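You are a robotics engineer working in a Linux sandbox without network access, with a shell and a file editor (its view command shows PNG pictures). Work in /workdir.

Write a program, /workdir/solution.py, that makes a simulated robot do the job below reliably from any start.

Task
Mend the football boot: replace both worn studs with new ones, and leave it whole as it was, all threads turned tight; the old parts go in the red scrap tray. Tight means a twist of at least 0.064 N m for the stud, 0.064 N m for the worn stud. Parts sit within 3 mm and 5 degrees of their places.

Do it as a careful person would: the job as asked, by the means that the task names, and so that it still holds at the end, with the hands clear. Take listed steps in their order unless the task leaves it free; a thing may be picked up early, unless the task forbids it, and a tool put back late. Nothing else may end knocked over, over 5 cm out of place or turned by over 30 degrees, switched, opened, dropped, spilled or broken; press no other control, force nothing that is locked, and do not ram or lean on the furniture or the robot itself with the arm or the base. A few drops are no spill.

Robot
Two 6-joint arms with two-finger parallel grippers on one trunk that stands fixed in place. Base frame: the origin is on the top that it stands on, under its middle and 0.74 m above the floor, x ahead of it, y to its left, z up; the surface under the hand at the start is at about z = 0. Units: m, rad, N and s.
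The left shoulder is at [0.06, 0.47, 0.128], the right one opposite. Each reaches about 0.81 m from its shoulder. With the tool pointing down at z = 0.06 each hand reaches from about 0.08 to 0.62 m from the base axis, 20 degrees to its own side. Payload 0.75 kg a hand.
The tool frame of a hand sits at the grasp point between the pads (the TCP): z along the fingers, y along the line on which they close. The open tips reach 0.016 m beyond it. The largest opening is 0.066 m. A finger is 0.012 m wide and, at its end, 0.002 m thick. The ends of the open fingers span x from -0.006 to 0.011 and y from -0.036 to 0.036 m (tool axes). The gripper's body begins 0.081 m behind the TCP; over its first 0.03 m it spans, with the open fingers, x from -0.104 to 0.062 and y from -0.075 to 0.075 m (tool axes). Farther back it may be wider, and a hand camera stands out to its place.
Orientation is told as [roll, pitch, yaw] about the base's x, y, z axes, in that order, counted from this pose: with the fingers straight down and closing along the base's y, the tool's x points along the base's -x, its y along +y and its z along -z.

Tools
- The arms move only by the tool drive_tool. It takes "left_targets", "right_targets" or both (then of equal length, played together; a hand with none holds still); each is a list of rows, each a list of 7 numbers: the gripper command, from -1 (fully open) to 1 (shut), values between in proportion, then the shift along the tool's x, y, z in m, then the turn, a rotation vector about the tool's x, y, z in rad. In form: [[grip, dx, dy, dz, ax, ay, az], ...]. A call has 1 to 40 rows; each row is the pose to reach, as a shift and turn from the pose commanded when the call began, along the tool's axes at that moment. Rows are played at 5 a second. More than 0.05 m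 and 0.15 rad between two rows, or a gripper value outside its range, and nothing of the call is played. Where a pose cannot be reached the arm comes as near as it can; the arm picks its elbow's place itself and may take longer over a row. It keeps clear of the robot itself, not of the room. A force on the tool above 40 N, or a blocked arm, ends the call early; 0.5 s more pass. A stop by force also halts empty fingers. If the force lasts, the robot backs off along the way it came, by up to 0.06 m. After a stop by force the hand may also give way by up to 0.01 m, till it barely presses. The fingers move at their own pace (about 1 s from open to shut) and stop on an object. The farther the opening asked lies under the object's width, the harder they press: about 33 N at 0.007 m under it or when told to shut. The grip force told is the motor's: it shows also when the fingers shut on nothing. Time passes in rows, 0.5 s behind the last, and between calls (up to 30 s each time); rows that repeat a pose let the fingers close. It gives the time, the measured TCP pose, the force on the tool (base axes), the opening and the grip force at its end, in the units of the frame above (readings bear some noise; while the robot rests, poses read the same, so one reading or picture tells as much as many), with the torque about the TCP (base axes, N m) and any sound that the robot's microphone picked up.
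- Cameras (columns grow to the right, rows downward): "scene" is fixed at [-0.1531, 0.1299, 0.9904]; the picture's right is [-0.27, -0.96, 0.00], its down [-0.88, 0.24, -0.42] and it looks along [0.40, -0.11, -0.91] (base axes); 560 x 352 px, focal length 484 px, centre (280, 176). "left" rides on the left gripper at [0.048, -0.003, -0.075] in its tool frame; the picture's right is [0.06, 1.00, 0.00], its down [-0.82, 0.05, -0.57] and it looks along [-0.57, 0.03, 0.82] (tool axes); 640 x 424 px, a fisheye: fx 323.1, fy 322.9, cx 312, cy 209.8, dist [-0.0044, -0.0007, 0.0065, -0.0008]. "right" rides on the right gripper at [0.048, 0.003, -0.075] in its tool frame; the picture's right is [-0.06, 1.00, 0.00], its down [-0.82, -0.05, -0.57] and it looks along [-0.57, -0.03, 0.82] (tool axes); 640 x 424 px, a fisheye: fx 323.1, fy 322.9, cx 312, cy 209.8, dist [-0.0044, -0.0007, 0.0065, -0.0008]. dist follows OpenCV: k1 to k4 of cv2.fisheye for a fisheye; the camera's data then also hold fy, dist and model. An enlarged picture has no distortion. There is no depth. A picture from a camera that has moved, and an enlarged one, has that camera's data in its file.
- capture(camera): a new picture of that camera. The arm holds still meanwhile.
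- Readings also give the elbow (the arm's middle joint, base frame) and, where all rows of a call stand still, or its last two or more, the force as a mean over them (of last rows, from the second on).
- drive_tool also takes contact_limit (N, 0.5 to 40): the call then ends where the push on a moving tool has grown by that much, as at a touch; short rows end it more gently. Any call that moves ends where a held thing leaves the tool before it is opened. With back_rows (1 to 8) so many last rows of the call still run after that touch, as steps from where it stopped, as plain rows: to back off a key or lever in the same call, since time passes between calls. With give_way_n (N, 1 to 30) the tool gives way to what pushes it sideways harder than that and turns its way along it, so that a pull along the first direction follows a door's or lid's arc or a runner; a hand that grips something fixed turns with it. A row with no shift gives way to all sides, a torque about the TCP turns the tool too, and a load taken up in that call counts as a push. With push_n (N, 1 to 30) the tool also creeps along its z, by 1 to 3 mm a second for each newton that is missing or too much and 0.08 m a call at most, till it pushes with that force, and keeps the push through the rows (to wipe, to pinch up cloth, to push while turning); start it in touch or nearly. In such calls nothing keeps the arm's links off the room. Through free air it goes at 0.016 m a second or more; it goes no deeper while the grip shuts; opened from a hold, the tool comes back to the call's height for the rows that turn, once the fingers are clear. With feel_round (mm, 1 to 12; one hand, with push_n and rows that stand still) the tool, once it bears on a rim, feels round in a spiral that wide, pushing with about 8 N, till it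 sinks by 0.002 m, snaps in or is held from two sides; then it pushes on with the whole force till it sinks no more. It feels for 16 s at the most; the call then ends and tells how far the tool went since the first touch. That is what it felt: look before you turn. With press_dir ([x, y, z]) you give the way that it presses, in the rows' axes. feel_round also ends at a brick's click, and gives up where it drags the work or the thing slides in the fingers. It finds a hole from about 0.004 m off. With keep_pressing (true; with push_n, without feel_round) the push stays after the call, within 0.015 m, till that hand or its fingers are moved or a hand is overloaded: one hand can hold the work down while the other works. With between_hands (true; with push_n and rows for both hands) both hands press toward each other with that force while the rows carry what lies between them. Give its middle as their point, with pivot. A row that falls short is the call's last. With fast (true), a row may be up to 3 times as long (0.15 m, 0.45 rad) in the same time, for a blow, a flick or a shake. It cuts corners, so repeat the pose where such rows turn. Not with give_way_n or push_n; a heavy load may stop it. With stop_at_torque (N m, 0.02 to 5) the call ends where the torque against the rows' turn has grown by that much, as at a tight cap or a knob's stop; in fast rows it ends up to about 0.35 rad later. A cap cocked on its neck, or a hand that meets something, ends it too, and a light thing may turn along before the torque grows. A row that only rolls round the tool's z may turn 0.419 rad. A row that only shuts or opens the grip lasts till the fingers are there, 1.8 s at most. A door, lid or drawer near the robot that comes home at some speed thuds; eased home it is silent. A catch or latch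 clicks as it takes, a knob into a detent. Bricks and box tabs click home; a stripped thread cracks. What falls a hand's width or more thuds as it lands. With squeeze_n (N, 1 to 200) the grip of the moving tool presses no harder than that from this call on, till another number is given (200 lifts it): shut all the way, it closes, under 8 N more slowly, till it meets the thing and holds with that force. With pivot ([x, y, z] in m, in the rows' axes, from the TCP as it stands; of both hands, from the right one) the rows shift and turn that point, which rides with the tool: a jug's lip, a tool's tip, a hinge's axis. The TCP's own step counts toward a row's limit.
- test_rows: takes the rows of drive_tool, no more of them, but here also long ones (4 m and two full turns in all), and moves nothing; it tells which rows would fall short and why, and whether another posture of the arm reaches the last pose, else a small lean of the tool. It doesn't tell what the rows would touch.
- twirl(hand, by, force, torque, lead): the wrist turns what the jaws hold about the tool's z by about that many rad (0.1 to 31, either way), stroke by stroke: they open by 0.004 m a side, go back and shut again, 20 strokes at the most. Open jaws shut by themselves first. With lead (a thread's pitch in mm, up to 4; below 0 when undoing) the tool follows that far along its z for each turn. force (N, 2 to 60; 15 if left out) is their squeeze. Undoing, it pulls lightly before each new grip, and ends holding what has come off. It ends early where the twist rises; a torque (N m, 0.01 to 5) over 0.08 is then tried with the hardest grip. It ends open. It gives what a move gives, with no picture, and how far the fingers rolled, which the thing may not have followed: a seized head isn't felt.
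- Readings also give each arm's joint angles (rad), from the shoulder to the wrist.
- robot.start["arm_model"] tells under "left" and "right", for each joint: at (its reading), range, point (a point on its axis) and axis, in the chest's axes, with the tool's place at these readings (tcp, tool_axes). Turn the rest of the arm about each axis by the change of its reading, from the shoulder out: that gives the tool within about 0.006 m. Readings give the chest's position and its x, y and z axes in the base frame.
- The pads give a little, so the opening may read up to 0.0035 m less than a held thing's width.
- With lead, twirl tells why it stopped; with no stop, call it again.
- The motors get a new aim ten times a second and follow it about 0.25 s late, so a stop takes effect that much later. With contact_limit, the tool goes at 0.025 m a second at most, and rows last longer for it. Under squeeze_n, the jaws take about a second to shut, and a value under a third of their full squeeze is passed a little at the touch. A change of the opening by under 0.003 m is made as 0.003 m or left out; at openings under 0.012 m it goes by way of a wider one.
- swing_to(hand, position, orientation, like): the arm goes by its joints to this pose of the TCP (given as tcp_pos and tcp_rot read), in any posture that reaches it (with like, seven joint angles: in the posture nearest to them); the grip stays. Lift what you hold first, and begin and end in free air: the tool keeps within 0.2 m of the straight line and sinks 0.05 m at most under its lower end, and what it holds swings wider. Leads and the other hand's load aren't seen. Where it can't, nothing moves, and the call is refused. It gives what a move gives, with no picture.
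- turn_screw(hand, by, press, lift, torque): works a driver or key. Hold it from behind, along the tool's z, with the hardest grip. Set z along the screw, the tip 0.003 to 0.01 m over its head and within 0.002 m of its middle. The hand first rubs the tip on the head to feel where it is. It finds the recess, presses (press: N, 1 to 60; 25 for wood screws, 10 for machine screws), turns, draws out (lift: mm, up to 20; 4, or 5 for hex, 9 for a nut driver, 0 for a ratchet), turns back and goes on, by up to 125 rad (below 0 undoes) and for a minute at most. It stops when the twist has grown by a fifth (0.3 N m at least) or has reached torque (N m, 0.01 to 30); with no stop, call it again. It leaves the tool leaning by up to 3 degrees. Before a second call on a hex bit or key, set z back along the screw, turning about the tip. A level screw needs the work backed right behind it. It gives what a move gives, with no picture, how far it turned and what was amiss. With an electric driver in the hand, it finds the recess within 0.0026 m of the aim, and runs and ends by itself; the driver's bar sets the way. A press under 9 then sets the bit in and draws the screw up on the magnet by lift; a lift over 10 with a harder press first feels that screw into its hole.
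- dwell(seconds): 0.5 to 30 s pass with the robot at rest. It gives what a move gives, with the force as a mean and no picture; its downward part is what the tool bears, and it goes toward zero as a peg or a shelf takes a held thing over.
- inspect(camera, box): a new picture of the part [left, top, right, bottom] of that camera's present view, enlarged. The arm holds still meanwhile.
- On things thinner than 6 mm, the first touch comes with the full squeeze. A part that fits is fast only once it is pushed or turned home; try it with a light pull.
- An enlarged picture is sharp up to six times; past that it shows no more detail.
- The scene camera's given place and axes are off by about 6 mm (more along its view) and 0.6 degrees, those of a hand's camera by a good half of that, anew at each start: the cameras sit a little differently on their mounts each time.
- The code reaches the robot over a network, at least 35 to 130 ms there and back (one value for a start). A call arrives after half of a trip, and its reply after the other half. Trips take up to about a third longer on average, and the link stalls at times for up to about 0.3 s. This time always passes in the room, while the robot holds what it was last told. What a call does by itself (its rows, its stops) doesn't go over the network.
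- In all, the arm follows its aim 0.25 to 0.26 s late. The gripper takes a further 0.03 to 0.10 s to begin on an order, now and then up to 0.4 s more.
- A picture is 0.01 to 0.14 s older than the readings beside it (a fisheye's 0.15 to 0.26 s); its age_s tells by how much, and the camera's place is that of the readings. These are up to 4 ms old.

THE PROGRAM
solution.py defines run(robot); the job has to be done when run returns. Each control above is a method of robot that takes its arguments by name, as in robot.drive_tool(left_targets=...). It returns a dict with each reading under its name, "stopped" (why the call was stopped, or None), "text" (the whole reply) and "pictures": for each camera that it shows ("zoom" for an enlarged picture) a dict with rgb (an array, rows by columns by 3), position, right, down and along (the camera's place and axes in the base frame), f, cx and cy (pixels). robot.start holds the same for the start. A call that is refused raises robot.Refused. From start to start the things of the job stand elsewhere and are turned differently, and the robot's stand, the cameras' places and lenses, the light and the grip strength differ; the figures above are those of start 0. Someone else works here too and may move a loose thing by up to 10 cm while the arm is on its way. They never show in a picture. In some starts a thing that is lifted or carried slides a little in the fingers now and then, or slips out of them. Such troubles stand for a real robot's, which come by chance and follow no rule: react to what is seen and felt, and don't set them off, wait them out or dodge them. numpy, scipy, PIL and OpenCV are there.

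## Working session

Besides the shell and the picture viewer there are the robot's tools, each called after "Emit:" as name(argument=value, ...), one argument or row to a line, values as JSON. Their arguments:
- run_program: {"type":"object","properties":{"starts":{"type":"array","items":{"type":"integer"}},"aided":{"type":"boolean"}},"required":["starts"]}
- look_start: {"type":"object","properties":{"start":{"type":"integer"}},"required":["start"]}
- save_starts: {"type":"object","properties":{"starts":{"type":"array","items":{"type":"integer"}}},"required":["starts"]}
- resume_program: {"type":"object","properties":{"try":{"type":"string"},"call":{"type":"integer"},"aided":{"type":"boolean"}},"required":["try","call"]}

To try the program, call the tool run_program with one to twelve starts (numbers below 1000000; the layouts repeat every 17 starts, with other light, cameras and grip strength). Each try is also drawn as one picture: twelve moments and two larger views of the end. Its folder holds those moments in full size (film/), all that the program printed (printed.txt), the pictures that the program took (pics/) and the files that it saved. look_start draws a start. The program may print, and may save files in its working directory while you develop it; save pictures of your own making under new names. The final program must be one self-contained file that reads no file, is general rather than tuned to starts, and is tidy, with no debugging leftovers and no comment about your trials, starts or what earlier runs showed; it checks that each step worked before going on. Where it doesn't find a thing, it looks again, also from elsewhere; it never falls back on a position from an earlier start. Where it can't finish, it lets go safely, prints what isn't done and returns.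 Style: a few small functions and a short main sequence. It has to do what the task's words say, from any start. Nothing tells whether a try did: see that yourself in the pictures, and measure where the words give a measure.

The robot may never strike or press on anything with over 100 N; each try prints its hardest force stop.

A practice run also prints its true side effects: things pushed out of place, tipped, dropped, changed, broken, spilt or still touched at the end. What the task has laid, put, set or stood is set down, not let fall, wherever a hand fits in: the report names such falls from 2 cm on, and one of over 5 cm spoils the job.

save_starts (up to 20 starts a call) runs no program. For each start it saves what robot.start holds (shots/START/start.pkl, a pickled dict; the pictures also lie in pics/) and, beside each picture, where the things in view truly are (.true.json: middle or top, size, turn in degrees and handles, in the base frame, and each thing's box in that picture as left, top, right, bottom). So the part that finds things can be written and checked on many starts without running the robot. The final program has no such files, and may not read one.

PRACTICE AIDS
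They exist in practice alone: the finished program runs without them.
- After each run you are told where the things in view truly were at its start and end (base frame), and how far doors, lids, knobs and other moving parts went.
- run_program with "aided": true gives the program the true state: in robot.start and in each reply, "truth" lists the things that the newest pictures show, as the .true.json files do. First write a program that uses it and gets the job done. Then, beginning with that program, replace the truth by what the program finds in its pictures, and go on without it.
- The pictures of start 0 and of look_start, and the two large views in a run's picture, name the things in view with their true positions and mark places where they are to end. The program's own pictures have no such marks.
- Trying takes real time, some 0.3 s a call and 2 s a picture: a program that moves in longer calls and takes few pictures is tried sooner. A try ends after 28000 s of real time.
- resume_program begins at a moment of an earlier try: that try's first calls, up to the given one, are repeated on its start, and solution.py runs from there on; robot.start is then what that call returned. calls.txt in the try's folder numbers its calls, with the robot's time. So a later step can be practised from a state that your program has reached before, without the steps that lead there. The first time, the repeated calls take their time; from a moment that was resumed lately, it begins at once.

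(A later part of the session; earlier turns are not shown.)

```bash
cd /workdir && cat src/b_see.py
```

```text
# ---------------------------------------------------------------- pictures

class View:
    """A picture with the pose and lens of its camera."""

    def __init__(self, picture):
        self.rgb = np.asarray(picture["rgb"], np.float32)
        axes = np.transpose([picture["right"], picture["down"], picture["along"]])
        self.pose = pose(picture["position"], Rotation.from_matrix(axes).as_rotvec())
        self.focal = np.array([picture["f"], picture.get("fy", picture["f"])])
        self.centre = np.array([picture["cx"], picture["cy"]]) - 0.5
        self.dist = picture["dist"] if picture.get("model") == "fisheye" else None

    def project(self, points):
        local = (points - origin(self.pose)) @ self.pose[:3, :3]
        if self.dist is None:
            scale = 1 / np.maximum(local[..., 2], 1e-6)
        else:
            radius = np.hypot(local[..., 0], local[..., 1]) + 1e-12
            angle = np.arctan2(radius, local[..., 2])
            scale = angle * np.polyval([*self.dist[::-1], 1], angle ** 2) / radius
        return local[..., :2] * scale[..., None] * self.focal + self.centre

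    def edges(self, frame, points, tangents):
        """Where edges of a frame lie in the picture, and their normals there."""
        pixels = self.project(placed(frame, points))
        along = self.project(placed(frame, points + 1e-4 * tangents)) - pixels
        return pixels, unit(along)[..., ::-1] * [-1, 1]


def blurred(image, sigma):
    return cv2.GaussianBlur(image, (0, 0), sigma)


def sample(image, pixels, border=cv2.BORDER_CONSTANT):
    rows = pixels.reshape(-1, pixels.shape[-2], 2).astype(np.float32)
    parts = [cv2.remap(image, rows[i:i + 30000], None, cv2.INTER_LINEAR, borderMode=border)
             for i in range(0, len(rows), 30000)]
    return np.concatenate(parts).reshape(pixels.shape[:-1] + image.shape[2:])


def hues(colours):
    """How much red exceeds green, and green exceeds blue, whatever the brightness."""
    red, green, blue = np.moveaxis(colours / (colours.sum(-1, keepdims=True) + 30), -1, 0)
    return red - green, green - blue


def is_brown(colours):
    orange, yellow = hues(colours)
    return (orange + yellow > 0.12) & (yellow > 0.4 * orange) & (orange > 0.3 * yellow)


def is_red(colours):
    orange, yellow = hues(colours)
    return (orange > 0.18) & (yellow < 0.25 * orange)


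# ---------------------------------------------------------------- finding things roughly

CELL = 0.002
TABLE = grid(np.arange(-50, 330), np.arange(-280, 280), [0]).reshape(380, 560, 3) * CELL


def overhead(view, height):
    """The picture redrawn from straight above, true to scale for things at this height."""
    return sample(view.rgb, view.project(TABLE + height * Z))


def ring_mean(image, inner, outer):
    steps = np.arange(-round(outer / CELL), round(outer / CELL) + 1) * CELL
    radius = np.hypot(steps, steps[:, None])
    kernel = np.float32((radius >= inner) & (radius <= outer))
    return cv2.filter2D(np.float32(image), -1, kernel / kernel.sum())


def find_boot(view):
    """The boot's frame, from the pattern of white bosses on its dark sole; None if not seen."""
    light = np.log(overhead(view, SOLE).max(2) + 15)
    spots = ring_mean(light, 0, 0.011) - np.log(ring_mean(np.exp(3 * light), 0.016, 0.02)) / 3
    spots = np.pad(np.clip(spots, -0.3, 0.7), 60)
    best, boot = 1.5, None
    for yaw in np.radians(np.arange(0, 360, 1.5)):
        cells = np.round(placed(pose(turn=yaw * Z), SOCKETS)[:, :2] / CELL).astype(int) + 60
        score = sum(spots[i:i + light.shape[0], j:j + light.shape[1]] for i, j in cells)
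        if score.max() > best:
            best, boot = score.max(), pose(TABLE.reshape(-1, 3)[score.argmax()], yaw * Z)
    return boot


def studs_on(view, boot):
    """What stands in each socket: WORN, NEW or None."""
    def ring(radius, height):
        return sample(view.rgb, view.project(placed(boot @ pose(SOCKETS), circle(radius, height, 12)[0])))

    brownness = sum(hues(ring(0.003, 0.008).mean(1)))
    worn = brownness > np.median(brownness) + 0.12
    empty = ring(0.001, 0).max(2).mean(1) < 0.6 * ring(0.0065, 0).max(2).min(1)
    return [WORN if brown else None if hole else NEW for brown, hole in zip(worn, empty)]


def find_box(mask, size):
    """The frame of the patch in a mask from above that is most like a box of this size."""
    mask = cv2.morphologyEx(np.uint8(mask), cv2.MORPH_OPEN, np.ones((3, 3)))
    best, box = 0.05, None
    for outline in cv2.findContours(mask, cv2.RETR_EXTERNAL, cv2.CHAIN_APPROX_SIMPLE)[0]:
        points = TABLE[outline[:, 0, 1], outline[:, 0, 0], :2]
        middle, sides, angle = cv2.minAreaRect(np.float32(points))
        excess = np.sort(sides)[::-1] - size[:2]
        if np.abs(excess).sum() < best and excess.min() > -0.015:
            yaw = np.radians(angle + 90 * (sides[1] > sides[0]))
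            best, box = np.abs(excess).sum(), pose([*middle, 0], yaw * Z)
    return box


def find_tray(view):
    return find_box(is_red(overhead(view, 0.7 * TRAY_SIZE[2])), TRAY_SIZE)


def find_block(view):
    return find_box(is_brown(overhead(view, BLOCK_SIZE[2])), BLOCK_SIZE)


def peaks(score, least, spacing):
    """The places of the highest scores from above, best first and no nearer than this spacing."""
    places = []
    while score.max() > least:
        best = TABLE.reshape(-1, 3)[score.argmax()]
        distance = norm(TABLE - best, axis=2)
        places.append(TABLE[(distance < spacing / 2) & (score > 0.85 * score.max())].mean(0))
        score = score * (distance > spacing)
    return places


def within(frame, size, margin):
    return (np.abs(placed(inv(frame), TABLE))[..., :2] < size[:2] / 2 - margin).all(2)


def studs_in(view, tray):
    """The places of the worn studs that lie in the tray."""
    brown = is_brown(overhead(view, TRAY_FLOOR + 0.008))
    return peaks(ring_mean(brown, 0, 0.006) * within(tray, TRAY_SIZE, 0.005), 0.55, 0.015)


def studs_at(view, block):
    """The frames of the new studs that stand on the block."""
    image = overhead(view, BLOCK_SIZE[2] + 0.006)
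    metal = ring_mean(~is_brown(image) & (image.max(2) > 40), 0, 0.009) * within(block, BLOCK_SIZE, 0.02)
    return [pose(place + BLOCK_SIZE[2] * Z, heading(block) * Z) for place in peaks(metal, 0.3, 0.025)]


# ---------------------------------------------------------------- measuring things closely

def refine(view, frame, outline, strength, spans, firmness):
    """Snaps a frame's outline to the picture's edges, looking as far as each span (pixels) in
    turn. Gives the frame, the outline's points, and which of them lie on an edge."""
    expected = frame
    for span in spans:
        points, tangents = outline(frame)
        pixels, normals = view.edges(frame, points, tangents)
        steps = np.arange(-span, span + 0.1, 0.25)
        profile = strength(pixels[:, None] + steps[:, None] * normals[:, None], normals[:, None])
        peak, height = steps[profile.argmax(1), None], profile.max(1, keepdims=True)
        crest = np.maximum(profile - 0.7 * height, 0) * (np.abs(steps - peak) < 1.5) + 1e-9
        targets = pixels + normals * (crest @ steps / crest.sum(1))[:, None]
        weights = ((np.abs(peak) < span) * (height > 2) * np.sqrt(np.minimum(height / 8, 1)))[:, 0]

        def misfit(change):
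            trial = moved(frame, change[:3] * 1e-3, change[3:] * 1e-2, origin(view.pose))
            gaps = ((view.project(placed(trial, points)) - targets) * normals).sum(1) * weights
            soft = span / 5 * np.sign(gaps) * np.sqrt(np.log1p((5 * gaps / span) ** 2))
            return np.r_[soft, 0.01 * change[:3], firmness * turn_between(expected, trial)]

        result = least_squares(misfit, np.zeros(6), method="lm")
        frame = moved(frame, result.x[:3] * 1e-3, result.x[3:] * 1e-2, origin(view.pose))
    return frame, points, (weights > 0) & (np.abs(result.fun[:-6]) < 0.2 * span)


def seek_boot(view, boot):
    """The frame near a rough one at which the white bosses best fit the picture."""
    white = blurred(view.rgb.min(2), 2)
    rings = np.array([circle(0.011, -0.003, 12)[0], circle(0.017, -0.006, 12)[0]])
    points = (SOCKETS[:, None, None] + rings).reshape(-1, 3)
    spread = np.array([0.012, 0.012, 0.008, 0.05, 0.05, 0.05])
    random, middle, cloud = np.random.default_rng(0), np.zeros(6), np.diag(spread ** 2)
    for _ in range(8):
        tries = random.multivariate_normal(middle, cloud, 2000)
        frames = moved(boot, tries[:, :3], tries[:, 3:], origin(view.pose))
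        shades = sample(white, view.project(placed(frames, points)), cv2.BORDER_REPLICATE)
        inner, outer = shades.reshape(-1, len(SOCKETS), 2, 12).mean(3).T
        score = norm(np.maximum(inner - outer, 0), axis=0) - 0.5 * ((tries / spread) ** 2).sum(1)
        best = tries[score.argsort()[-40:]]
        middle, cloud = best.mean(0), 1.3 * np.cov(best.T)
    return moved(boot, middle[:3], middle[3:], origin(view.pose))


def fit_boot(view, boot, firmness):
    """The boot's frame from the rims of its bosses, and how many bosses bear it out."""
    white = blurred(view.rgb.min(2), 0.6)
    rim, outward = circle(BOSS_RADIUS, -BOSS_HEIGHT, 72)
    points, outward = (SOCKETS[:, None] + rim).reshape(-1, 3), np.tile(outward, (len(SOCKETS), 1))

    def outline(frame):
        sight = unit(origin(inv(frame) @ view.pose) - points)
        seen = (sight * (outward + 0.45 * Z)).sum(1) > 0.09
        return points[seen], np.cross(Z, outward[seen])

    def strength(pixels, normals):
        deep, inner, outer, far = (sample(white, pixels + k * normals) for k in (-3, -0.5, 0.5, 3))
        return np.maximum(inner - outer, 0) * (far < 0.6 * deep) * (far > 0) * (deep - far > 25)

    boot, points, matched = refine(view, boot, outline, strength, (9, 6, 4, 3, 2.5), firmness)
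    counts = (norm(points[matched, None] - SOCKETS, axis=2) < 0.02).sum(0)
    return boot, int((counts >= 12).sum())


def stud_outline(eye, top):
    """Points and tangents of the edges of a stud that show from an eye in the stud's frame."""
    toward = unit(eye * [1, 1, 0])
    disc, outward = circle(0.0036, top, 36)
    parts = [(disc, np.cross(Z, outward))]
    for height, facing in ((0.0018, 0), (0, 0.5)):
        rim, outward = circle(0.0092, height, 80)
        seen = outward @ toward > facing
        parts.append((rim[seen], np.cross(Z, outward[seen])))
    spread = np.linspace(-0.4, 0.4, 6)[:, None]
    faces, corners = circle(1, 0, 12)[0].reshape(6, 2, 3).swapaxes(0, 1)
    for face, corner in zip(faces, corners):
        along = np.tile(np.cross(Z, face), (6, 1))
        for height in (0.003, 0.0115):
            if face @ toward > 0.35 or 0 < top - height < 0.005:
                parts.append((0.0065 * face + 0.0075 * spread * along + height * Z, along))
        if corner @ toward > 0.3:
            parts.append((0.0075 * corner + (0.00725 + 0.0085 * spread) * Z, np.tile(Z, (6, 1))))
    return [np.concatenate(part) for part in zip(*parts)]


def contrast(view, sigma):
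    """A function that tells how sharply the colour changes across given normals at given pixels."""
    down, right = np.gradient(blurred(view.rgb, sigma) * sigma, axis=(0, 1))
    return lambda pixels, normals: norm(sample(right, pixels) * normals[..., :1]
                                        + sample(down, pixels) * normals[..., 1:], axis=-1)


def stud_guesses(view, stud, top, reach, leans):
    """Frames within reach of a rough one, and with these leans, whose flat top shows a rim."""
    tip = stud @ pose(top * Z)
    disc, outward = circle(0.0036, 0, 24)
    across = np.arange(-reach, reach, 0.00016)
    axes = np.array([*view.pose[:3, :2].T, unit(origin(tip) - origin(view.pose))])
    shifts = grid(across, across, np.linspace(-2, 2, 5) * reach) @ axes
    normals = view.edges(tip, disc, np.cross(Z, outward))[1]
    pixels = view.project(placed(tip, disc) + shifts[:, None])
    score = np.sqrt(contrast(view, 2.5)(pixels, normals)).mean(1).reshape(len(across), -1, 5)
    tops = (score * (score == cv2.dilate(score, np.ones((7, 7))))).ravel().argsort()[-8:]
    return np.concatenate([moved(tip, shift) @ pose(turn=leans) @ pose(-top * Z)
                           for shift in shifts[tops]])


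def fit_stud(view, guesses, top, hand=None):
    """A stud's frame, starting from the best of some guesses; None if it doesn't show clearly.
    If a hand holds it, only the slot between the fingers is looked at."""
    def outline(frame):
        points, tangents = stud_outline(origin(inv(frame) @ view.pose), top)
        if hand is None:
            return points, tangents
        clear = np.abs(placed(inv(hand.pose) @ frame, points)[:, 1]) < 0.0055
        return points[clear], tangents[clear]

    strength, best = contrast(view, 2.5), -1
    for spin in np.arange(-6, 6) * FACE / 12:
        frames = guesses @ pose(turn=spin * Z)
        score = np.sqrt(strength(*view.edges(frames, *outline(frames[len(frames) // 2])))).mean(1)
        if score.max() > best:
            best, stud = score.max(), frames[score.argmax()]
    stud, _, matched = refine(view, stud, outline, contrast(view, 1.3), (7, 4, 3, 3), 2)
    return stud if matched.mean() > 0.55 else None


def fingertip(view, side):
    """The pixels of the two inner corners of a dark fingertip in an enlarged picture of it."""
    shade = np.uint8(blurred(view.rgb.max(2), 1))
    dark = cv2.threshold(shade, 0, 1, cv2.THRESH_BINARY_INV + cv2.THRESH_OTSU)[1]
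    outlines = cv2.findContours(dark, cv2.RETR_EXTERNAL, cv2.CHAIN_APPROX_NONE)[0]
    edge = max(outlines, key=cv2.contourArea)[:, 0].astype(float)
    near = edge[np.argmax(edge @ [0.6 * side, -0.8])]
    offset = (edge[edge[:, 1] < len(shade) - 2] - near) * [side, 1]
    flank = offset[(offset[:, 1] >= 0) & (offset[:, 1] < 250) & (offset[:, 0] > -130)]
    end = flank[flank[:, 1].argmax()]
    return near, near + flank[np.argmax(flank @ [end[1], -end[0]])] * [side, 1]
```

```bash
cd /workdir && cat src/c_hand.py
```

```text
# ---------------------------------------------------------------- a hand

GRIPPER = np.vstack([grid([-0.03, 0.03], [-0.075, -0.04, 0.04, 0.075], [-0.081, -0.111]),
                     grid([-0.115, -0.07], [-0.025, 0.025], [-0.081, -0.111]),
                     grid([0.062], [-0.012, 0.012], [-0.062, -0.111])])


class Hand:
    """One arm with its gripper and camera. Poses are its readings, levelled by what it has seen."""

    def __init__(self, robot, side):
        self.robot, self.side = robot, side
        model = robot.start["arm_model"][side]
        shoulder, elbow, wrist = np.array(model["point"])[[1, 3, 5]]
        self.shoulder = shoulder + robot.start["chest position"]
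        self.link = (norm(elbow - shoulder) + norm(wrist - elbow)) / 2
        self.length = norm(model["tcp"] - wrist)
        self.grip, self.slant, self.rise, self.mount = -1, np.zeros(3), 0, np.zeros(3)
        self.held = None  # the frame, in the tool's, of the stud that is being carried
        self.take(robot.start)
        self.camera = View(robot.start["pictures"][side])
        self.camera.pose = inv(self.read) @ self.camera.pose

    def take(self, reply):
        turn = Rotation.from_euler("xyz", reply[self.side + "_tcp_rot"]).as_rotvec()
        self.read = pose(reply[self.side + "_tcp_pos"], turn) @ pose(turn=np.pi * Y)
        self.opening = reply[self.side + "_opening"]
        self.twist = np.dot(reply[self.side + "_ft_torque"], self.read[:3, 2])
        return reply["stopped"] or ("out of reach" if "out of reach" in reply["text"] else "")

    @property
    def pose(self):
        return moved(self.read, self.rise * Z, self.slant)

    @property
    def holding(self):
        return self.grip == 1 and self.opening > 0.006

    def level(self, frame, height):
        """Corrects the readings by a seen frame that truly stands upright at this height."""
        slant = np.cross(frame[:3, 2], Z)
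        frame = moved(frame, turn=slant, pivot=origin(self.pose))
        self.slant = self.slant + slant
        self.rise += height - frame[2, 3]
        return pose([*frame[:2, 3], height], heading(frame) * Z)

    def view(self, point=None, width=0.036):
        """A picture of the hand's camera; enlarged to this width about a point, if one is given."""
        self.take(self.robot.dwell(seconds=0.5))
        if point is None:
            view = View(self.robot.capture(camera=self.side)["pictures"][self.side])
        else:
            point = origin(inv(self.pose) @ pose(point)) + self.mount
            half = self.camera.focal[0] * width / 2 / norm(point - origin(self.camera.pose))
            size = np.array(self.camera.rgb.shape[1::-1])
            middle = np.clip(self.camera.project(point), half, size - half)
            box = [int(edge) for edge in (*(middle - half), *(middle + half))]
            view = View(self.robot.inspect(camera=self.side, box=box)["pictures"]["zoom"])
        view.pose = self.pose @ pose(-self.mount) @ inv(self.read) @ view.pose
        return view

    def calibrate(self):
        """Finds how the camera sits on its mount, from the fingertips seen against the bare table."""
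        for ahead, aside in ((0.3, 0.85), (0.34, 0.7), (0.27, 0.6), (0.36, 0.9)):
            self.go(pose([ahead, aside * self.shoulder[1], 0.25], np.pi * Y))
            sightings = []
            for side in (1, -1):
                corners = placed(self.pose, grid([0.0082, -0.0019], [-side * self.opening / 2], [0.0155]))
                view = self.view(corners[0])
                sightings.append((view, corners, fingertip(view, side)))
            result = least_squares(lambda shift: np.ravel(
                [view.project(corners + self.pose[:3, :3] @ shift * 1e-3) - seen
                 for view, corners, seen in sightings]), np.zeros(3))
            if np.abs(result.fun).max() < 8:
                self.mount = self.mount + result.x * 1e-3
                return self.park()
        raise Trouble(f"the {self.side} camera can't make out its fingertips")

    def measure_held(self):
        """Corrects the frame of the new stud between the fingers."""
        stud = self.pose @ self.held
        view = self.view(origin(stud) + NEW / 2 * stud[:3, 2], 0.04)
        guesses = stud_guesses(view, stud, NEW, 0.005, grid([0], np.arange(-0.4, 0.41, 0.02), [0]))
        stud = fit_stud(view, guesses, NEW, self)
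        if stud is None:
            raise Trouble("the stud in the hand doesn't show clearly")
        self.held = inv(self.pose) @ stud

    def bearing(self, frame):
        """The direction from the shoulder to a frame."""
        return np.arctan2(*(origin(frame) - self.shoulder)[1::-1])

    def swivel(self, goal):
        """How far the wrist is rolled from the middle of its range at a pose."""
        return wrap(heading(goal) - self.bearing(goal))

    def slack(self, goal):
        """The least margin at a pose: of the arm's reach, of the wrist's bend, and to the walls."""
        read = moved(goal, -self.rise * Z, -self.slant)
        wrist = origin(read) - self.length * read[:3, 2] - self.shoulder
        upward = unit(Z - unit(wrist) * unit(wrist)[2])
        elbow = wrist / 2 + upward * np.sqrt(max(self.link ** 2 - wrist @ wrist / 4, 0))
        bend = np.arccos(unit(wrist - elbow) @ read[:3, 2])
        return min(1.97 * self.link - norm(wrist), norm(wrist[:2]) - 0.14,
                   0.15 * (0.87 - abs(bend - 1.25)), WALL_LEFT - (self.shoulder + elbow)[1],
                   WALL_AHEAD - placed(read, GRIPPER)[:, 0].max())

    def reachable(self, goal, depth=PADS):
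        """The pose, leaning as far as the arm needs about the point this far beyond the TCP."""
        axis = unit(np.cross(origin(goal) - self.shoulder, Z))
        for angle in sorted(np.arange(-60, 61) * 0.02, key=abs):
            leaning = moved(goal, turn=angle * axis, pivot=origin(goal @ pose(depth * Z)))
            if self.slack(leaning) > 0:
                return leaning
        raise Trouble(f"the {self.side} hand can't reach that far")

    def drive(self, rows, **options):
        """Plays rows of shifts and turns in the tool's axes; tells why it was stopped, if it was."""
        rows = [[float(value) for value in (self.grip, *row)] for row in rows]
        return self.take(self.robot.drive_tool(**{self.side + "_targets": rows}, **options))

    def path(self, goal, step):
        """Poses on the straight way to a goal, rolling the way that the wrist's range allows."""
        start, shift = self.pose, origin(goal) - origin(self.pose)
        swing = unit(np.cross(start[:3, 2], goal[:3, 2])) * np.arccos(min(start[:3, 2] @ goal[:3, 2], 1))
        roll = turn_between(moved(start, turn=swing), goal) @ goal[:3, 2]
        allowed = self.swivel(start) + self.bearing(start) - self.swivel(goal) - self.bearing(goal)
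        roll = allowed + wrap(roll - allowed)
        count = int(max(norm(shift) / step, np.hypot(roll, norm(swing)) / 0.125)) + 1
        shares = np.arange(1, count + 1)[:, None] / count
        return moved(start, shares * shift, shares * swing) @ pose(turn=shares * roll * Z)

    def move(self, goal, step=0.035, **options):
        """Moves to a pose by steps no longer than this; tells whether it was stopped."""
        path = self.path(self.reachable(goal), step)
        halfway = path[len(path) // 2]
        if len(path) > 22 or (len(path) > 3 and self.slack(halfway) < -0.004):
            return self.move(halfway, step, **options) or self.move(goal, step, **options)
        rows = [[*(origin(row) - origin(self.pose)) @ self.read[:3, :3],
                 *turn_between(self.pose, row) @ self.pose[:3, :3]] for row in path]
        return self.drive(rows + rows[-1:], **options)

    def go(self, goal):
        """Goes to a pose over the top of everything."""
        path = [goal]
        if norm((origin(goal) - origin(self.pose))[:2]) > 0.03:
            path = [moved(end, (TRANSIT - end[2, 3]) * Z) for end in (self.pose, goal)
                    if end[2, 3] < TRANSIT - 0.01] + path
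        for waypoint in path:
            if self.move(waypoint):
                raise Trouble(f"the {self.side} hand was stopped on its way")

    def overlook(self, frame, distance=0.14):
        """A picture of a frame's origin from above, with its x axis across the picture."""
        middle = self.bearing(frame) / 2
        yaw = middle + wrap(heading(frame) + np.pi / 2 - middle, np.pi)
        goal = pose(origin(frame), yaw * Z) @ pose(distance * Z, np.pi * Y)
        self.go(self.reachable(goal, distance))
        return self.view()

    def settle(self, goal, tolerance=0.0006, tries=12):
        """Creeps up on a pose, since the joints stick and slip."""
        goal = self.reachable(goal)
        for _ in range(tries):
            turn = turn_between(self.pose, goal)
            if norm(origin(goal) - origin(self.pose)) < tolerance and norm(turn) < 0.015:
                return
            if self.move(moved(goal, turn=-min(0.3, 0.02 / norm(turn)) * turn), step=0.008):
                raise Trouble(f"the {self.side} hand met something")

    def lower(self, goal):
        """Sinks the last few millimetres to a pose, without dragging what it meets there."""
        for share in (1, 0.7, 0.5, 0.3, 0.3):
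            gap = origin(goal) - origin(self.pose)
            if gap[2] > -0.0008 or self.move(moved(self.pose, gap * [share, share, 1]), step=0.002):
                return

    def park(self):
        place = self.shoulder * Y + [0.3, 0, 0.29]
        if norm(place - origin(self.pose)) > 0.03:
            self.go(pose(place, np.pi * Y))

    def roll(self, angle, rate=0.4, **options):
        """Rolls about the tool's z; tells why it was stopped, if it was."""
        count = int(abs(angle) / rate) + 1
        return self.drive([[0, 0, 0, 0, 0, angle * min(k / count, 1)] for k in range(1, count + 2)],
                          **options)

    def open(self, width=GAPE):
        self.grip, self.held = max(1 - width / 0.033, -1), None
        self.drive(np.zeros((2, 6)))

    def shut(self, force):
        self.grip = 1
        self.drive(np.zeros((2, 6)), squeeze_n=force)
        if not self.holding:
            raise Trouble(f"the {self.side} hand shut on nothing")

    def withdraw(self):
        self.move(moved(self.pose, 0.03 * Z), step=0.008)

    def pick(self, stud, tool):
        """Grips a stud with the tool at this pose in its frame, and lifts it."""
        self.settle(stud @ tool)
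        self.shut(20)
        self.held = inv(self.pose) @ stud
        self.withdraw()
        if not self.holding:
            raise Trouble("the stud slipped out of the fingers")

    def set_down(self, goal):
        """Lowers the held stud till it touches, which it should do at this pose, and lets go."""
        if self.move(moved(goal, 0.035 * Z)):
            raise Trouble(f"the {self.side} hand was stopped on its way")
        self.settle(moved(goal, 0.025 * Z), 0.003, 3)
        for _ in range(5):
            self.move(moved(goal, -0.015 * Z), step=0.003, contact_limit=5)
            if self.pose[2, 3] < goal[2, 3] + 0.012:
                break
        self.open()
        self.withdraw()

    def back_off(self):
        """Gets clear of the work, keeping hold only of a stud that is being carried."""
        self.take(self.robot.dwell(seconds=0.5))
        if self.held is None or not self.holding:
            self.open()
        if self.pose[2, 3] < TRANSIT:
            self.withdraw()
```

```bash
cd /workdir && cat src/d_job.py; cat src/z_dbg.py
```

```text
# ---------------------------------------------------------------- the job

class Job:
    def __init__(self, robot):
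        self.robot = robot
        self.left, self.right = self.hands = Hand(robot, "left"), Hand(robot, "right")
        self.boot = self.tray = None
        self.scrapped = []  # where the worn studs lie in the tray

    # ------------------------------------------------------------ looking

    def search(self, finder, name):
        """Looks for a thing with the scene camera, then with the hands' from several places."""
        self.left.park()
        self.right.park()
        found = finder(View(self.robot.capture(camera="scene")["pictures"]["scene"]))
        for ahead, aside in ((0.3, 0.45), (0.27, 0.1), (0.37, 0.6), (0.17, 0.3)):
            for hand in self.hands:
                if found is None:
                    hand.go(pose([ahead, aside * hand.shoulder[1], 0.3], np.pi * Y))
                    found = finder(hand.view())
                    hand.park()
        if found is None:
            raise Trouble(f"{name} can't be seen")
        return found

    def visit(self, hand, frame, finder, name):
        """Brings a hand's camera over the tray or the block. Gives its frame and the picture."""
        for _ in range(4):
            view = hand.overlook(frame @ pose(0.015 * Z))
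            frame, expected = finder(view), frame
            if frame is None:
                frame = self.search(finder, name)
            elif norm(origin(frame) - origin(expected)) < 0.025:
                return frame, view
        raise Trouble(f"the {hand.side} hand can't make out {name}")

    def survey_boot(self, hand):
        """Takes a hand's look at the whole sole, wherever the boot has got to.
        Tells what stands in each socket."""
        (self.left if hand is self.right else self.right).park()
        for _ in range(3):
            view = hand.overlook(self.boot @ pose([0.03, 0, SOLE]))
            for guess in (self.boot, find_boot(view)):
                if guess is not None:
                    boot, bosses = fit_boot(view, seek_boot(view, guess), 10)
                    if bosses >= 5:
                        self.boot = hand.level(boot, 0)
                        return studs_on(view, boot)
            self.boot = self.search(find_boot, "the boot")
        raise Trouble(f"the {hand.side} hand can't make out the boot")

    def track_boot(self, hand, roughly=False):
        """Keeps the boot's frame true for a hand that is close above it."""
        view = hand.view()
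        guess = seek_boot(view, self.boot) if roughly else self.boot
        boot, bosses = fit_boot(view, guess, 20 if roughly else 300)
        if bosses == 0:
            raise Trouble(f"the {hand.side} hand lost sight of the boot")
        self.boot = hand.level(boot, 0)

    def measure_seated(self, hand, seat, top):
        """Corrects the height and spin of a seat: a stud's frame in its socket, in the boot's frame."""
        socket = self.boot @ moved(seat, -raised(seat) * Z)
        view = hand.view(origin(self.boot @ seat) + top / 2 * Z)
        stud = fit_stud(view, socket @ pose(grid([0], [0], np.arange(-10, 65, 2) * 1e-4)), top)
        if stud is None:
            raise Trouble("no stud shows in the socket")
        stud = inv(socket) @ stud
        sight = origin(inv(socket) @ view.pose) - origin(stud)
        place = origin(stud) - sight * (origin(stud)[:2] @ sight[:2]) / (sight[:2] @ sight[:2])
        if norm(place[:2]) > 0.0012 or norm(stud[:2, 2]) > 0.15:
            raise Trouble("the stud stands askew in its socket")
        return inv(self.boot) @ socket @ pose(place[2] * Z, heading(stud) * Z)

    def tray_gained(self):
        """Tells whether the tray holds more studs than at the last look."""
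        self.tray, view = self.visit(self.left, self.tray, find_tray, "the tray")
        before, self.scrapped = self.scrapped, studs_in(view, self.tray)
        return len(self.scrapped) > len(before)

    # ------------------------------------------------------------ choosing poses

    def comfort(self, hand, goals):
        """Rates tool poses by the least room that is left: to the boot, to the trunk and in reach."""
        points = placed(np.array(goals), GRIPPER).reshape(-1, 3)
        along, across, up = placed(inv(self.boot), points).T
        beside = np.hypot(np.maximum(np.abs(along) - BOOT_SPINE, 0), across) - BOOT_RADIUS
        room = min(np.maximum(beside, up - SOLE - NEW).min(), norm(points[:, :2], axis=1).min() - 0.03,
                   0.02, *map(hand.slack, goals))
        swivel = max(abs(hand.swivel(goal)) for goal in goals)
        return room - 0.004 * swivel - (swivel > 2.8) - 0.01 * max(norm(goal[:2, 2]) for goal in goals)

    def face(self, hand, stud, tools, step=FACE):
        """The spin of a stud's frame, in steps, that best suits these tool poses in it, and its rating."""
        spins = [pose(turn=spin * Z) for spin in np.arange(0, 2 * np.pi, step)]
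        scores = [self.comfort(hand, [stud @ spin @ tool for tool in tools]) for spin in spins]
        return spins[np.argmax(scores)], max(scores)

    # ------------------------------------------------------------ working at a socket

    def straddle(self, hand, index, top, tools):
        """Brings the open fingers round the stud in a socket, as the first of these tool poses.
        Gives the stud's seat."""
        seat = mouth(index)
        hand.open()
        for gap in (0.04, 0.022):
            seat = seat @ self.face(hand, self.boot @ seat, tools)[0]
            hand.go(moved(self.boot @ seat @ tools[0], gap * Z))
            self.track_boot(hand, roughly=True)
            seat = self.measure_seated(hand, seat, top)
        for gap in (0.018, 0.003):
            hand.settle(moved(self.boot @ seat @ tools[0], gap * Z), 0.0015)
            self.track_boot(hand)
        return seat

    def begin_turning(self, index, top, turn):
        """Brings the hand that is best placed round a stud. Gives the hand and the stud's seat."""
        tools = [pose(turn=-share * turn * Z) @ grasp() for share in np.linspace(0, 1, 5)]

        def rating(hand):
            socket = self.boot @ mouth(index)
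            return self.face(hand, socket, tools)[1] - 0.1 * norm(origin(socket) - hand.shoulder)

        hand = max(self.hands, key=rating)
        studs = self.survey_boot(hand)
        if rating(hand) < max(map(rating, self.hands)) - 0.005:
            hand = max(self.hands, key=rating)
            studs = self.survey_boot(hand)
        if studs[index] != top:
            raise Trouble("the stud isn't in its socket")
        return hand, self.straddle(hand, index, top, tools)

    def stroke(self, hand, seat, turn, force, **options):
        """Turns a stud (clockwise if turn is above 0) and comes back for a new grip.
        Tells whether the twist stopped it."""
        start = self.boot @ seat @ grasp()
        hand.settle(start, 0.001, 6)
        hand.shut(force)
        stopped = hand.roll(turn, **options)
        hand.open()
        hand.roll(turn_between(hand.pose, start) @ start[:3, 2])
        return "torque grew" in stopped

    def loosen(self, index):
        """Unscrews a worn stud till it turns without rising and stands free on its socket."""
        hand, seat = self.begin_turning(index, WORN, -STROKE)
        for turned in raised(seat) + PITCH * np.arange(1, 12):
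            before = raised(seat)
            for _ in range(3):
                self.stroke(hand, seat, -STROKE, 25 if before < PITCH else 12)
                seat = moved(seat, min(PITCH / 3, SHANK - raised(seat)) * Z)
            self.track_boot(hand)
            seat = self.measure_seated(hand, seat, WORN)
            if turned > SHANK and SHANK - 0.001 < raised(seat) < before + PITCH / 2:
                return hand.withdraw()
        raise Trouble("the worn stud doesn't come undone")

    def tighten(self, index):
        """Screws in the new stud that stands on a socket, till a firm twist turns it no further."""
        hand, seat = self.begin_turning(index, NEW, STROKE)
        stopped = False
        for _ in range(14):
            before, snug = seat, stopped and raised(seat) < 0.0012
            if snug:
                stopped = self.stroke(hand, seat, STROKE, 25, rate=0.07, stop_at_torque=0.13)
            for _ in range(0 if snug else 3):
                stopped = self.stroke(hand, seat, STROKE, 12, stop_at_torque=0.08)
                seat = moved(seat, -min(PITCH / 3, raised(seat)) * Z)
                if stopped:
                    break
            self.track_boot(hand)
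            seat = self.measure_seated(hand, seat, NEW)
            if snug and stopped and abs(wrap(heading(seat) - heading(before), FACE)) < 0.1:
                return hand.withdraw()
        raise Trouble("the new stud doesn't come tight")

    # ------------------------------------------------------------ carrying studs

    def unseat(self, index):
        """Takes a loosened stud off its socket with the left hand."""
        hand = self.left
        tool = max(map(grasp, TILTS), key=lambda tool: self.face(hand, self.boot @ mouth(index), [tool])[1])
        hand.pick(self.boot @ self.straddle(hand, index, WORN, [tool]), tool)

    def discard(self):
        """Sets the stud in the left hand down on a free part of the tray's floor."""
        hand = self.left
        self.tray = self.visit(hand, self.tray, find_tray, "the tray")[0]
        slots = self.tray @ pose(grid([-0.018, 0.018], [0], [TRAY_FLOOR + SHANK]))
        slot = max(slots, key=lambda slot: sum(norm(origin(slot) - other) for other in self.scrapped))
        choices = [(tool, *self.face(hand, slot, [tool, moved(tool, 0.1 * Z)], FACE / 2))
                   for tool in map(grasp, np.radians([0, -25, 25]))]
        tool, spin, _ = max(choices, key=lambda choice: choice[2])
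        hand.set_down(slot @ spin @ tool)

    def fetch(self, index):
        """Takes a new stud from the block, tilted so that the hand can set it on this socket."""
        hand, choices = self.right, []
        hand.open(0.066)
        block, view = self.visit(hand, self.search(find_block, "the block"), find_block, "the block")
        for tool in map(grasp, TILTS):
            there = self.face(hand, self.boot @ mouth(index), [tool], FACE / 2)[1]
            for spare in studs_at(view, block):
                spin, here = self.face(hand, spare, [tool, tool @ pose(-0.05 * Z)])
                choices.append((min(here, there) + 0.1 * (here + there), spare @ spin, tool))
        if not choices:
            raise Trouble("no new stud shows on the block")
        _, stud, tool = max(choices, key=lambda choice: choice[0])
        hand.go(stud @ tool @ pose(-0.06 * Z))
        for gap, reach, lean in ((0.045, 0.012, 0.12), (0.022, 0.004, 0.04), (0.004, 0.003, 0.02)):
            hand.settle(stud @ tool @ pose(-gap * Z), gap / 20 + 0.001, 6)
            view = hand.view(origin(stud) + NEW / 2 * Z, 0.03 + 2 * reach)
            leans = np.arange(-lean, lean + 0.01, 0.02)
            stud = fit_stud(view, stud_guesses(view, stud, NEW, reach, grid(leans, leans, [0])), NEW)
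            if stud is None:
                raise Trouble("the new stud doesn't show clearly")
            stud = hand.level(stud, BLOCK_SIZE[2])
            hand.open()
        hand.pick(stud, tool)

    def insert(self, index):
        """Sets the held stud on the mouth of a socket, where the thread catches it, and lets go."""
        hand = self.right
        if self.survey_boot(hand)[index] is not None:
            raise Trouble("the socket isn't empty")
        hand.measure_held()
        seat = mouth(index) @ self.face(hand, self.boot @ mouth(index), [inv(hand.held)], FACE / 2)[0]

        def above(gap):
            return moved(self.boot @ seat @ inv(hand.held), gap * Z)

        hand.go(above(0.035))
        self.track_boot(hand, roughly=True)
        hand.measure_held()
        hand.settle(above(0.014), 0.002)
        self.track_boot(hand)
        for _ in range(5):
            hand.settle(above(0.006), 0.001)
            self.track_boot(hand)
            hand.measure_held()
            hand.settle(above(0.004))
            hand.lower(above(-0.0005))
            self.track_boot(hand)
            hand.measure_held()
            miss = origin(inv(self.boot @ seat) @ hand.pose @ hand.held)
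            if norm(miss[:2]) < 0.0009 and miss[2] < 0.001:
                hand.open(0.032)
                return hand.withdraw()
            hand.move(moved(hand.pose, 0.008 * Z), step=0.004)
        raise Trouble("the new stud doesn't find its socket")

    # ------------------------------------------------------------ the steps

    def scrap(self, index):
        """Gets the loosened stud of a socket into the tray."""
        if self.left.held is None:
            self.tray = self.search(find_tray, "the tray")
            if self.survey_boot(self.left)[index] == WORN:
                self.unseat(index)
            elif self.tray_gained():
                return
            else:
                raise Trouble("the worn stud is lost")
        self.discard()
        if not self.tray_gained():
            raise Trouble("the worn stud isn't in the tray")

    def renew(self, index):
        """Gets a new stud onto an empty socket."""
        if self.right.held is None:
            if self.survey_boot(self.right)[index] == NEW:
                return
            self.fetch(index)
        self.insert(index)
        if self.survey_boot(self.right)[index] != NEW:
            raise Trouble("the new stud isn't on its socket")

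    def attempt(self, step, *arguments):
        """Does a step; where it goes wrong, backs off and begins it again."""
        for tries_left in range(3, -1, -1):
            try:
                return step(*arguments)
            except Trouble:
                for hand in self.hands:
                    hand.back_off()
                if not tries_left:
                    raise


def run(robot):
    job = Job(robot)
    for hand in job.hands:
        hand.calibrate()
    job.boot = job.search(find_boot, "the boot")
    studs = job.survey_boot(job.right)
    for index in [index for index, stud in enumerate(studs) if stud == WORN]:
        for step in (job.loosen, job.scrap, job.renew, job.tighten):
            job.attempt(step, index)
    job.left.park()
    job.right.park()




# ======== development hooks (not part of the final program)
import pickle, time, traceback
np.set_printoptions(precision=1, suppress=True, linewidth=200)
DBG = dict(t=0, truth=None, keep=[], calls=0, quiet=0)
def _mm(x): return np.round(np.asarray(x) * 1e3, 1)
def _fr(T): return 'None' if T is None else f"{_mm(T[:3,3])} ax{np.degrees(T[:2,2]).round(1)} yaw{np.degrees(heading(T)):.1f}"
LOG = []
def _log(*a):
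    LOG.append(' '.join(map(str, (f"[{DBG['t']:.0f} #{DBG['calls']}]", *a))).replace('array', '')); open('log.txt', 'a').write(LOG[-1] + '\n')
class _Robot:
    def __init__(s, r): s.r = r; s.start = r.start; s.Refused = r.Refused
    def __getattr__(s, name):
        def call(**kw):
            out = getattr(s.r, name)(**kw); DBG['calls'] += 1; DBG['n_'+name] = DBG.get('n_'+name, 0) + 1; DBG['t'] = out.get('t', DBG['t']); DBG['last'] = out
            if out.get('truth'): DBG['truth'] = out['truth']
            if out.get('pictures'): DBG['pic'] = DBG['calls']
            extra = [l for l in out['text'].split('\n') if any(k in l for k in ('sound', 'hear', 'reach', 'short', 'left the', 'clear of', 'leant', 'pressed'))]
            if out.get('stopped') or extra: _log('   !!', name, out.get('stopped'), extra)
            return out
        return call
def _wrap(owner, name, show, before=None):
    f = owner[name] if isinstance(owner, dict) else getattr(owner, name)
    def g(*a, **k):
        pre = before(*a, **k) if before else None
        r = f(*a, **k); show(r, pre, *a, **k); return r
    if isinstance(owner, dict): owner[name] = g
    else: setattr(owner, name, g)
def _truth(near=None, names=('stud', 'worn stud'), r=0.035):
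    return [(t['name'][0], _mm(t['centre']), t['yaw'], t['tilt']) for t in DBG['truth'] or [] if t['name'] in names and 'centre' in t and (near is None or norm(np.array(t['centre'])[:2] - near[:2]) < r)]
def _keep(tag, view, **kw):
    DBG['keep'].append(dict(tag=tag, pic=DBG['pic'], pose=view.pose, focal=view.focal, centre=view.centre, dist=view.dist, **kw))
G = globals()
def _refine(r, pre, view, frame, outline, strength, spans, firm): DBG['share'] = r[2].mean(); DBG['n'] = r[2].sum(); DBG['fit'] = r[0]
_wrap(G, 'refine', _refine)
_wrap(G, 'fit_boot', lambda r, pre, v, b, f: (_keep('boot', v, guess=b, firm=f, out=r[0]), DBG.update(bosses=r[1])))
_wrap(G, 'fit_stud', lambda r, pre, v, g, top, hand=None: (_keep('stud', v, guess=g[len(g) // 2], top=top, hand=hand and hand.pose, out=r), r is None and _log('   stud fit failed, share %.2f' % DBG['share'])))
for _n in ('find_boot', 'find_tray', 'find_block'): _wrap(G, _n, lambda r, pre, v, n=_n: (_keep(n, v, out=r), _log('  ', n, _fr(r))))
_wrap(G, 'studs_at', lambda r, pre, v, b: DBG.get('sp') is v or (DBG.update(sp=v), _keep('spares', v, block=b), _log('   spares', [_mm(s[:2, 3]) for s in r])))
_wrap(G, 'studs_in', lambda r, pre, v, b: (_keep('scrap', v, tray=b, n=len(r)), _log('   in tray', [_mm(s[:2]) for s in r])))
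_wrap(G, 'studs_on', lambda r, pre, v, b: (_keep('sockets', v, boot=b, out=r), _log('   sockets', ''.join({WORN: 'w', NEW: 'n', None: '.'}[s] for s in r))))
_wrap(Hand, 'lower', lambda r, pre, h, goal: _log(f"   lower {DBG['calls']-pre} its err {_mm(origin(goal)-origin(h.pose))} F{DBG['last'].get(h.side+'_force')}"), lambda *a: DBG['calls'])
_jinit = Job.__init__
def _ji(s, r): _jinit(s, r); DBG['job'] = s
Job.__init__ = _ji
_wrap(Hand, 'calibrate', lambda r, pre, h: _log(h.side, 'mount', _mm(h.mount)))
_wrap(Hand, 'level', lambda r, pre, h, fr, z: _log(f"   level {h.side[0]} n{DBG['n']} {'b%d' % DBG['bosses'] if z == 0 else 'q%.2f' % DBG['share']} d{np.degrees(fr[:2,2])} slant{np.degrees(h.slant[:2])} rise{_mm(h.rise)} -> {_mm(r[:2,3])} {np.degrees(heading(r)):.1f} | tool in it {_fr(inv(r) @ h.pose)}"))
_wrap(Job, 'measure_seated', lambda r, pre, j, h, seat, top: _log(f"   seated h{_mm(r[2,3]-SOCKETS[0,2])} spin{np.degrees(heading(r)):.1f} q{DBG['share']:.2f} raw {_fr(inv(j.boot @ r) @ DBG['fit'])}", _truth(origin(j.boot @ r), r=0.028)))
_wrap(Hand, 'measure_held', lambda r, pre, h: _log(f"   held {_fr(h.held)} op{_mm(h.opening)} q{DBG['share']:.2f} in boot {_fr(inv(DBG['job'].boot) @ h.pose @ h.held)}", _truth(origin(h.pose), r=0.028)))
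_wrap(Hand, 'settle', lambda r, pre, h, goal, *a: DBG['quiet'] or _log(f"   settle {DBG['calls']-pre} its err {_mm(origin(goal)-origin(h.pose))} {np.degrees(turn_between(h.pose,goal))} F{DBG['last'].get(h.side+'_force')} slack{_mm(h.slack(goal))}"), lambda *a: DBG['calls'])
_wrap(Hand, 'shut', lambda r, pre, h, f: DBG.update(op=h.opening, F=DBG['last'][h.side + '_force'], tw0=h.twist) or DBG['quiet'] or _log('   shut', _mm(h.opening), DBG['F']))
_wrap(Hand, 'roll', lambda r, pre, h, *a, **k: h.grip == 1 and DBG.update(tw=h.twist, op2=h.opening, F2=DBG['last'][h.side + '_force']))
def _stroke(r, pre, j, h, seat, turn, force, **k):
    DBG['quiet'] = 0; _log(f"   stroke {DBG['calls']-pre} calls f{force} op{_mm(DBG['op'])}/{_mm(DBG['op2'])} twist {DBG['tw0']:.2f}/{DBG['tw']:.2f} F{DBG['F']}/{DBG['F2']} end err {_mm(origin(j.boot@seat@grasp())-origin(h.pose))}", 'STOP' * r)
_wrap(Job, 'stroke', _stroke, lambda *a, **k: DBG.update(quiet=1) or DBG['calls'])
_wrap(Hand, 'set_down', lambda r, pre, h, goal: _log('   set down', _fr(goal)))
_wrap(Hand, 'open', lambda r, pre, h, *a: pre and _log('   released at', _fr(h.pose), DBG['last'][h.side + '_force']), lambda h, *a: h.held is not None)
_tinit = Trouble.__init__
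def _ti(s, *a): _tinit(s, *a); _log('?? TROUBLE', a, _truth(names=('football boot', 'stud block', 'worn stud', 'red scrap tray')))
Trouble.__init__ = _ti
for _n in ('loosen', 'unseat', 'discard', 'fetch', 'insert', 'tighten'):
    _wrap(Job, _n, lambda r, pre, *a, n=_n, **k: _log('== done', n, _truth(names=('football boot', 'stud block', 'worn stud', 'red scrap tray'))), lambda *a, n=_n, **k: _log('== begin', n))
_run = run
def run(robot):
    t0 = time.time()
    try: _run(_Robot(robot))
    except Exception: _log(traceback.format_exc()); print(traceback.format_exc()[-150:])
    finally:
        pickle.dump(DBG['keep'], open('keep.pkl', 'wb')); print('real %.0f s' % (time.time() - t0), *[l[:110] for l in LOG if '??' in l][:5], sep='\n')
```

```bash
cd /workdir && ls; ls -d */ ; ls runs 2>/dev/null | tail -20; cat dev/keep.py; cat dev/tile.py; cat dev/x2.py
```

```text
dev
pics
runs
shots
solution.py
src
start0
dev/
pics/
runs/
shots/
src/
start0/
017_start0
017_start1
017_start11
017_start16
017_start2
017_start4
017_start5
017_start6
017_start7
017_start8
018_start0
018_start1
018_start10
018_start12
018_start14
018_start16
018_start2
018_start4
018_start5
018_start7
import sys,pickle,json,glob,re
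from PIL import Image
exec(''.join(open('/workdir/src/'+f).read() for f in sorted(__import__('os').listdir('/workdir/src')) if re.match('[a-y]_.*py',f)))
np.set_printoptions(precision=1,suppress=True,linewidth=170)
def keeps(run,tags=None):
    """yields (record, View, path) for the kept pictures of a run"""
    import os
    d=f'/workdir/runs/{run}'; ks=pickle.load(open(d+'/keep.pkl','rb'))
    pics=sorted(p for p in glob.glob(d+'/pics/*.png') if not os.path.basename(p).startswith('000'))
    pics.sort(key=lambda p:int(os.path.basename(p).split('_')[0]))
    calls=[l.split() for l in open(d+'/calls.txt')]
    shots=[int(c[0]) for c in calls if c[3] in('capture','inspect')]
    assert len(shots)==len(pics),(len(shots),len(pics))
    for k in ks:
        if tags and k['tag'] not in tags: continue
        if k['pic'] not in shots: continue
        p=pics[shots.index(k['pic'])]
        v=View.__new__(View); v.rgb=np.float32(Image.open(p).convert('RGB')); v.pose,v.focal,v.centre,v.dist=k['pose'],k['focal'],k['centre'],k['dist']
        yield k,v,p
import cv2,numpy as np,sys
out,cols,h=sys.argv[1],int(sys.argv[2]),int(sys.argv[3])
ims=[cv2.imread(f) for f in sys.argv[4:]]
ims=[cv2.resize(i,(int(i.shape[1]*h/i.shape[0]),h),interpolation=cv2.INTER_AREA) for i in ims]
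for i,f in zip(ims,sys.argv[4:]): cv2.putText(i,f.split('/')[-1][:-4],(3,14),0,0.5,(0,255,255),1)
rows=[np.hstack(ims[k:k+cols]) for k in range(0,len(ims),cols)]
w=max(r.shape[1] for r in rows)
cv2.imwrite(out,np.vstack([np.pad(r,((0,0),(0,w-r.shape[1]),(0,0))) for r in rows]))
def _run(robot):
    job = Job(robot); h = job.right
    job.calibrate(h); job.boot = job.search(find_boot, 'boot')
    seed = int(abs(job.boot[0, 3] * 1e5 + job.boot[1, 3] * 1e6 + h.mount[0] * 1e9)); rng = np.random.default_rng(seed)
    for k, (spot, hs) in enumerate((((0.27, -0.37), (0.04, 0.08, 0.12)), ((0.39, -0.33), (0.16, 0.2, 0.12)))):
        job.attempt(job.fetch, 1)
        z = rng.choice(hs)
        h.go(pose([spot[0] - 0.05, spot[1], z + 0.02], np.pi * Y))
        step = 0.03 * X @ h.read[:3, :3]
        h.grip, h.held = 0.2, None
        h.take(robot.drive_tool(right_targets=[[1 if i < 2 else 0.2, *map(float, step * i), 0, 0, 0] for i in (1, 2, 3)]))
        h.open(0.066); h.go(pose([*spot, 0.24], np.pi * Y))
        def near():
            robot.capture(camera='scene'); t1 = [t for t in DBG['truth'] if t['name'] == 'stud' and 'centre' in t and t['centre'][2] < 0.03]
            h.view(); t1 += [t for t in DBG['truth'] if t['name'] == 'stud' and 'centre' in t and t['centre'][2] < 0.03]
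            return min(t1, key=lambda t: norm(np.array(t['centre'][:2]) - spot), default=None)
        a = near(); robot.dwell(seconds=8); b = near()
        print('drop', z, *[t and (_mm(t['centre']), t['tilt']) for t in (a, b)])
        if b and b['centre'][2] > 0:
            p = np.array(b['centre']); v = h.overlook(p, 0, 0.13); _keep('stray', v, truth=b); _keep('strayz', h.view(p, 0.06), truth=b)
            v = h.overlook(p, 0, 0.05); _keep('strayz', h.view(p, 0.05), truth=b)
            v = h.overlook(p, 1.2, 0.05); _keep('strayz', h.view(p, 0.05), truth=b)
    h.park(); v = View(robot.capture(camera='scene')['pictures']['scene']); _keep('scene', v, truth=DBG['truth'])
```

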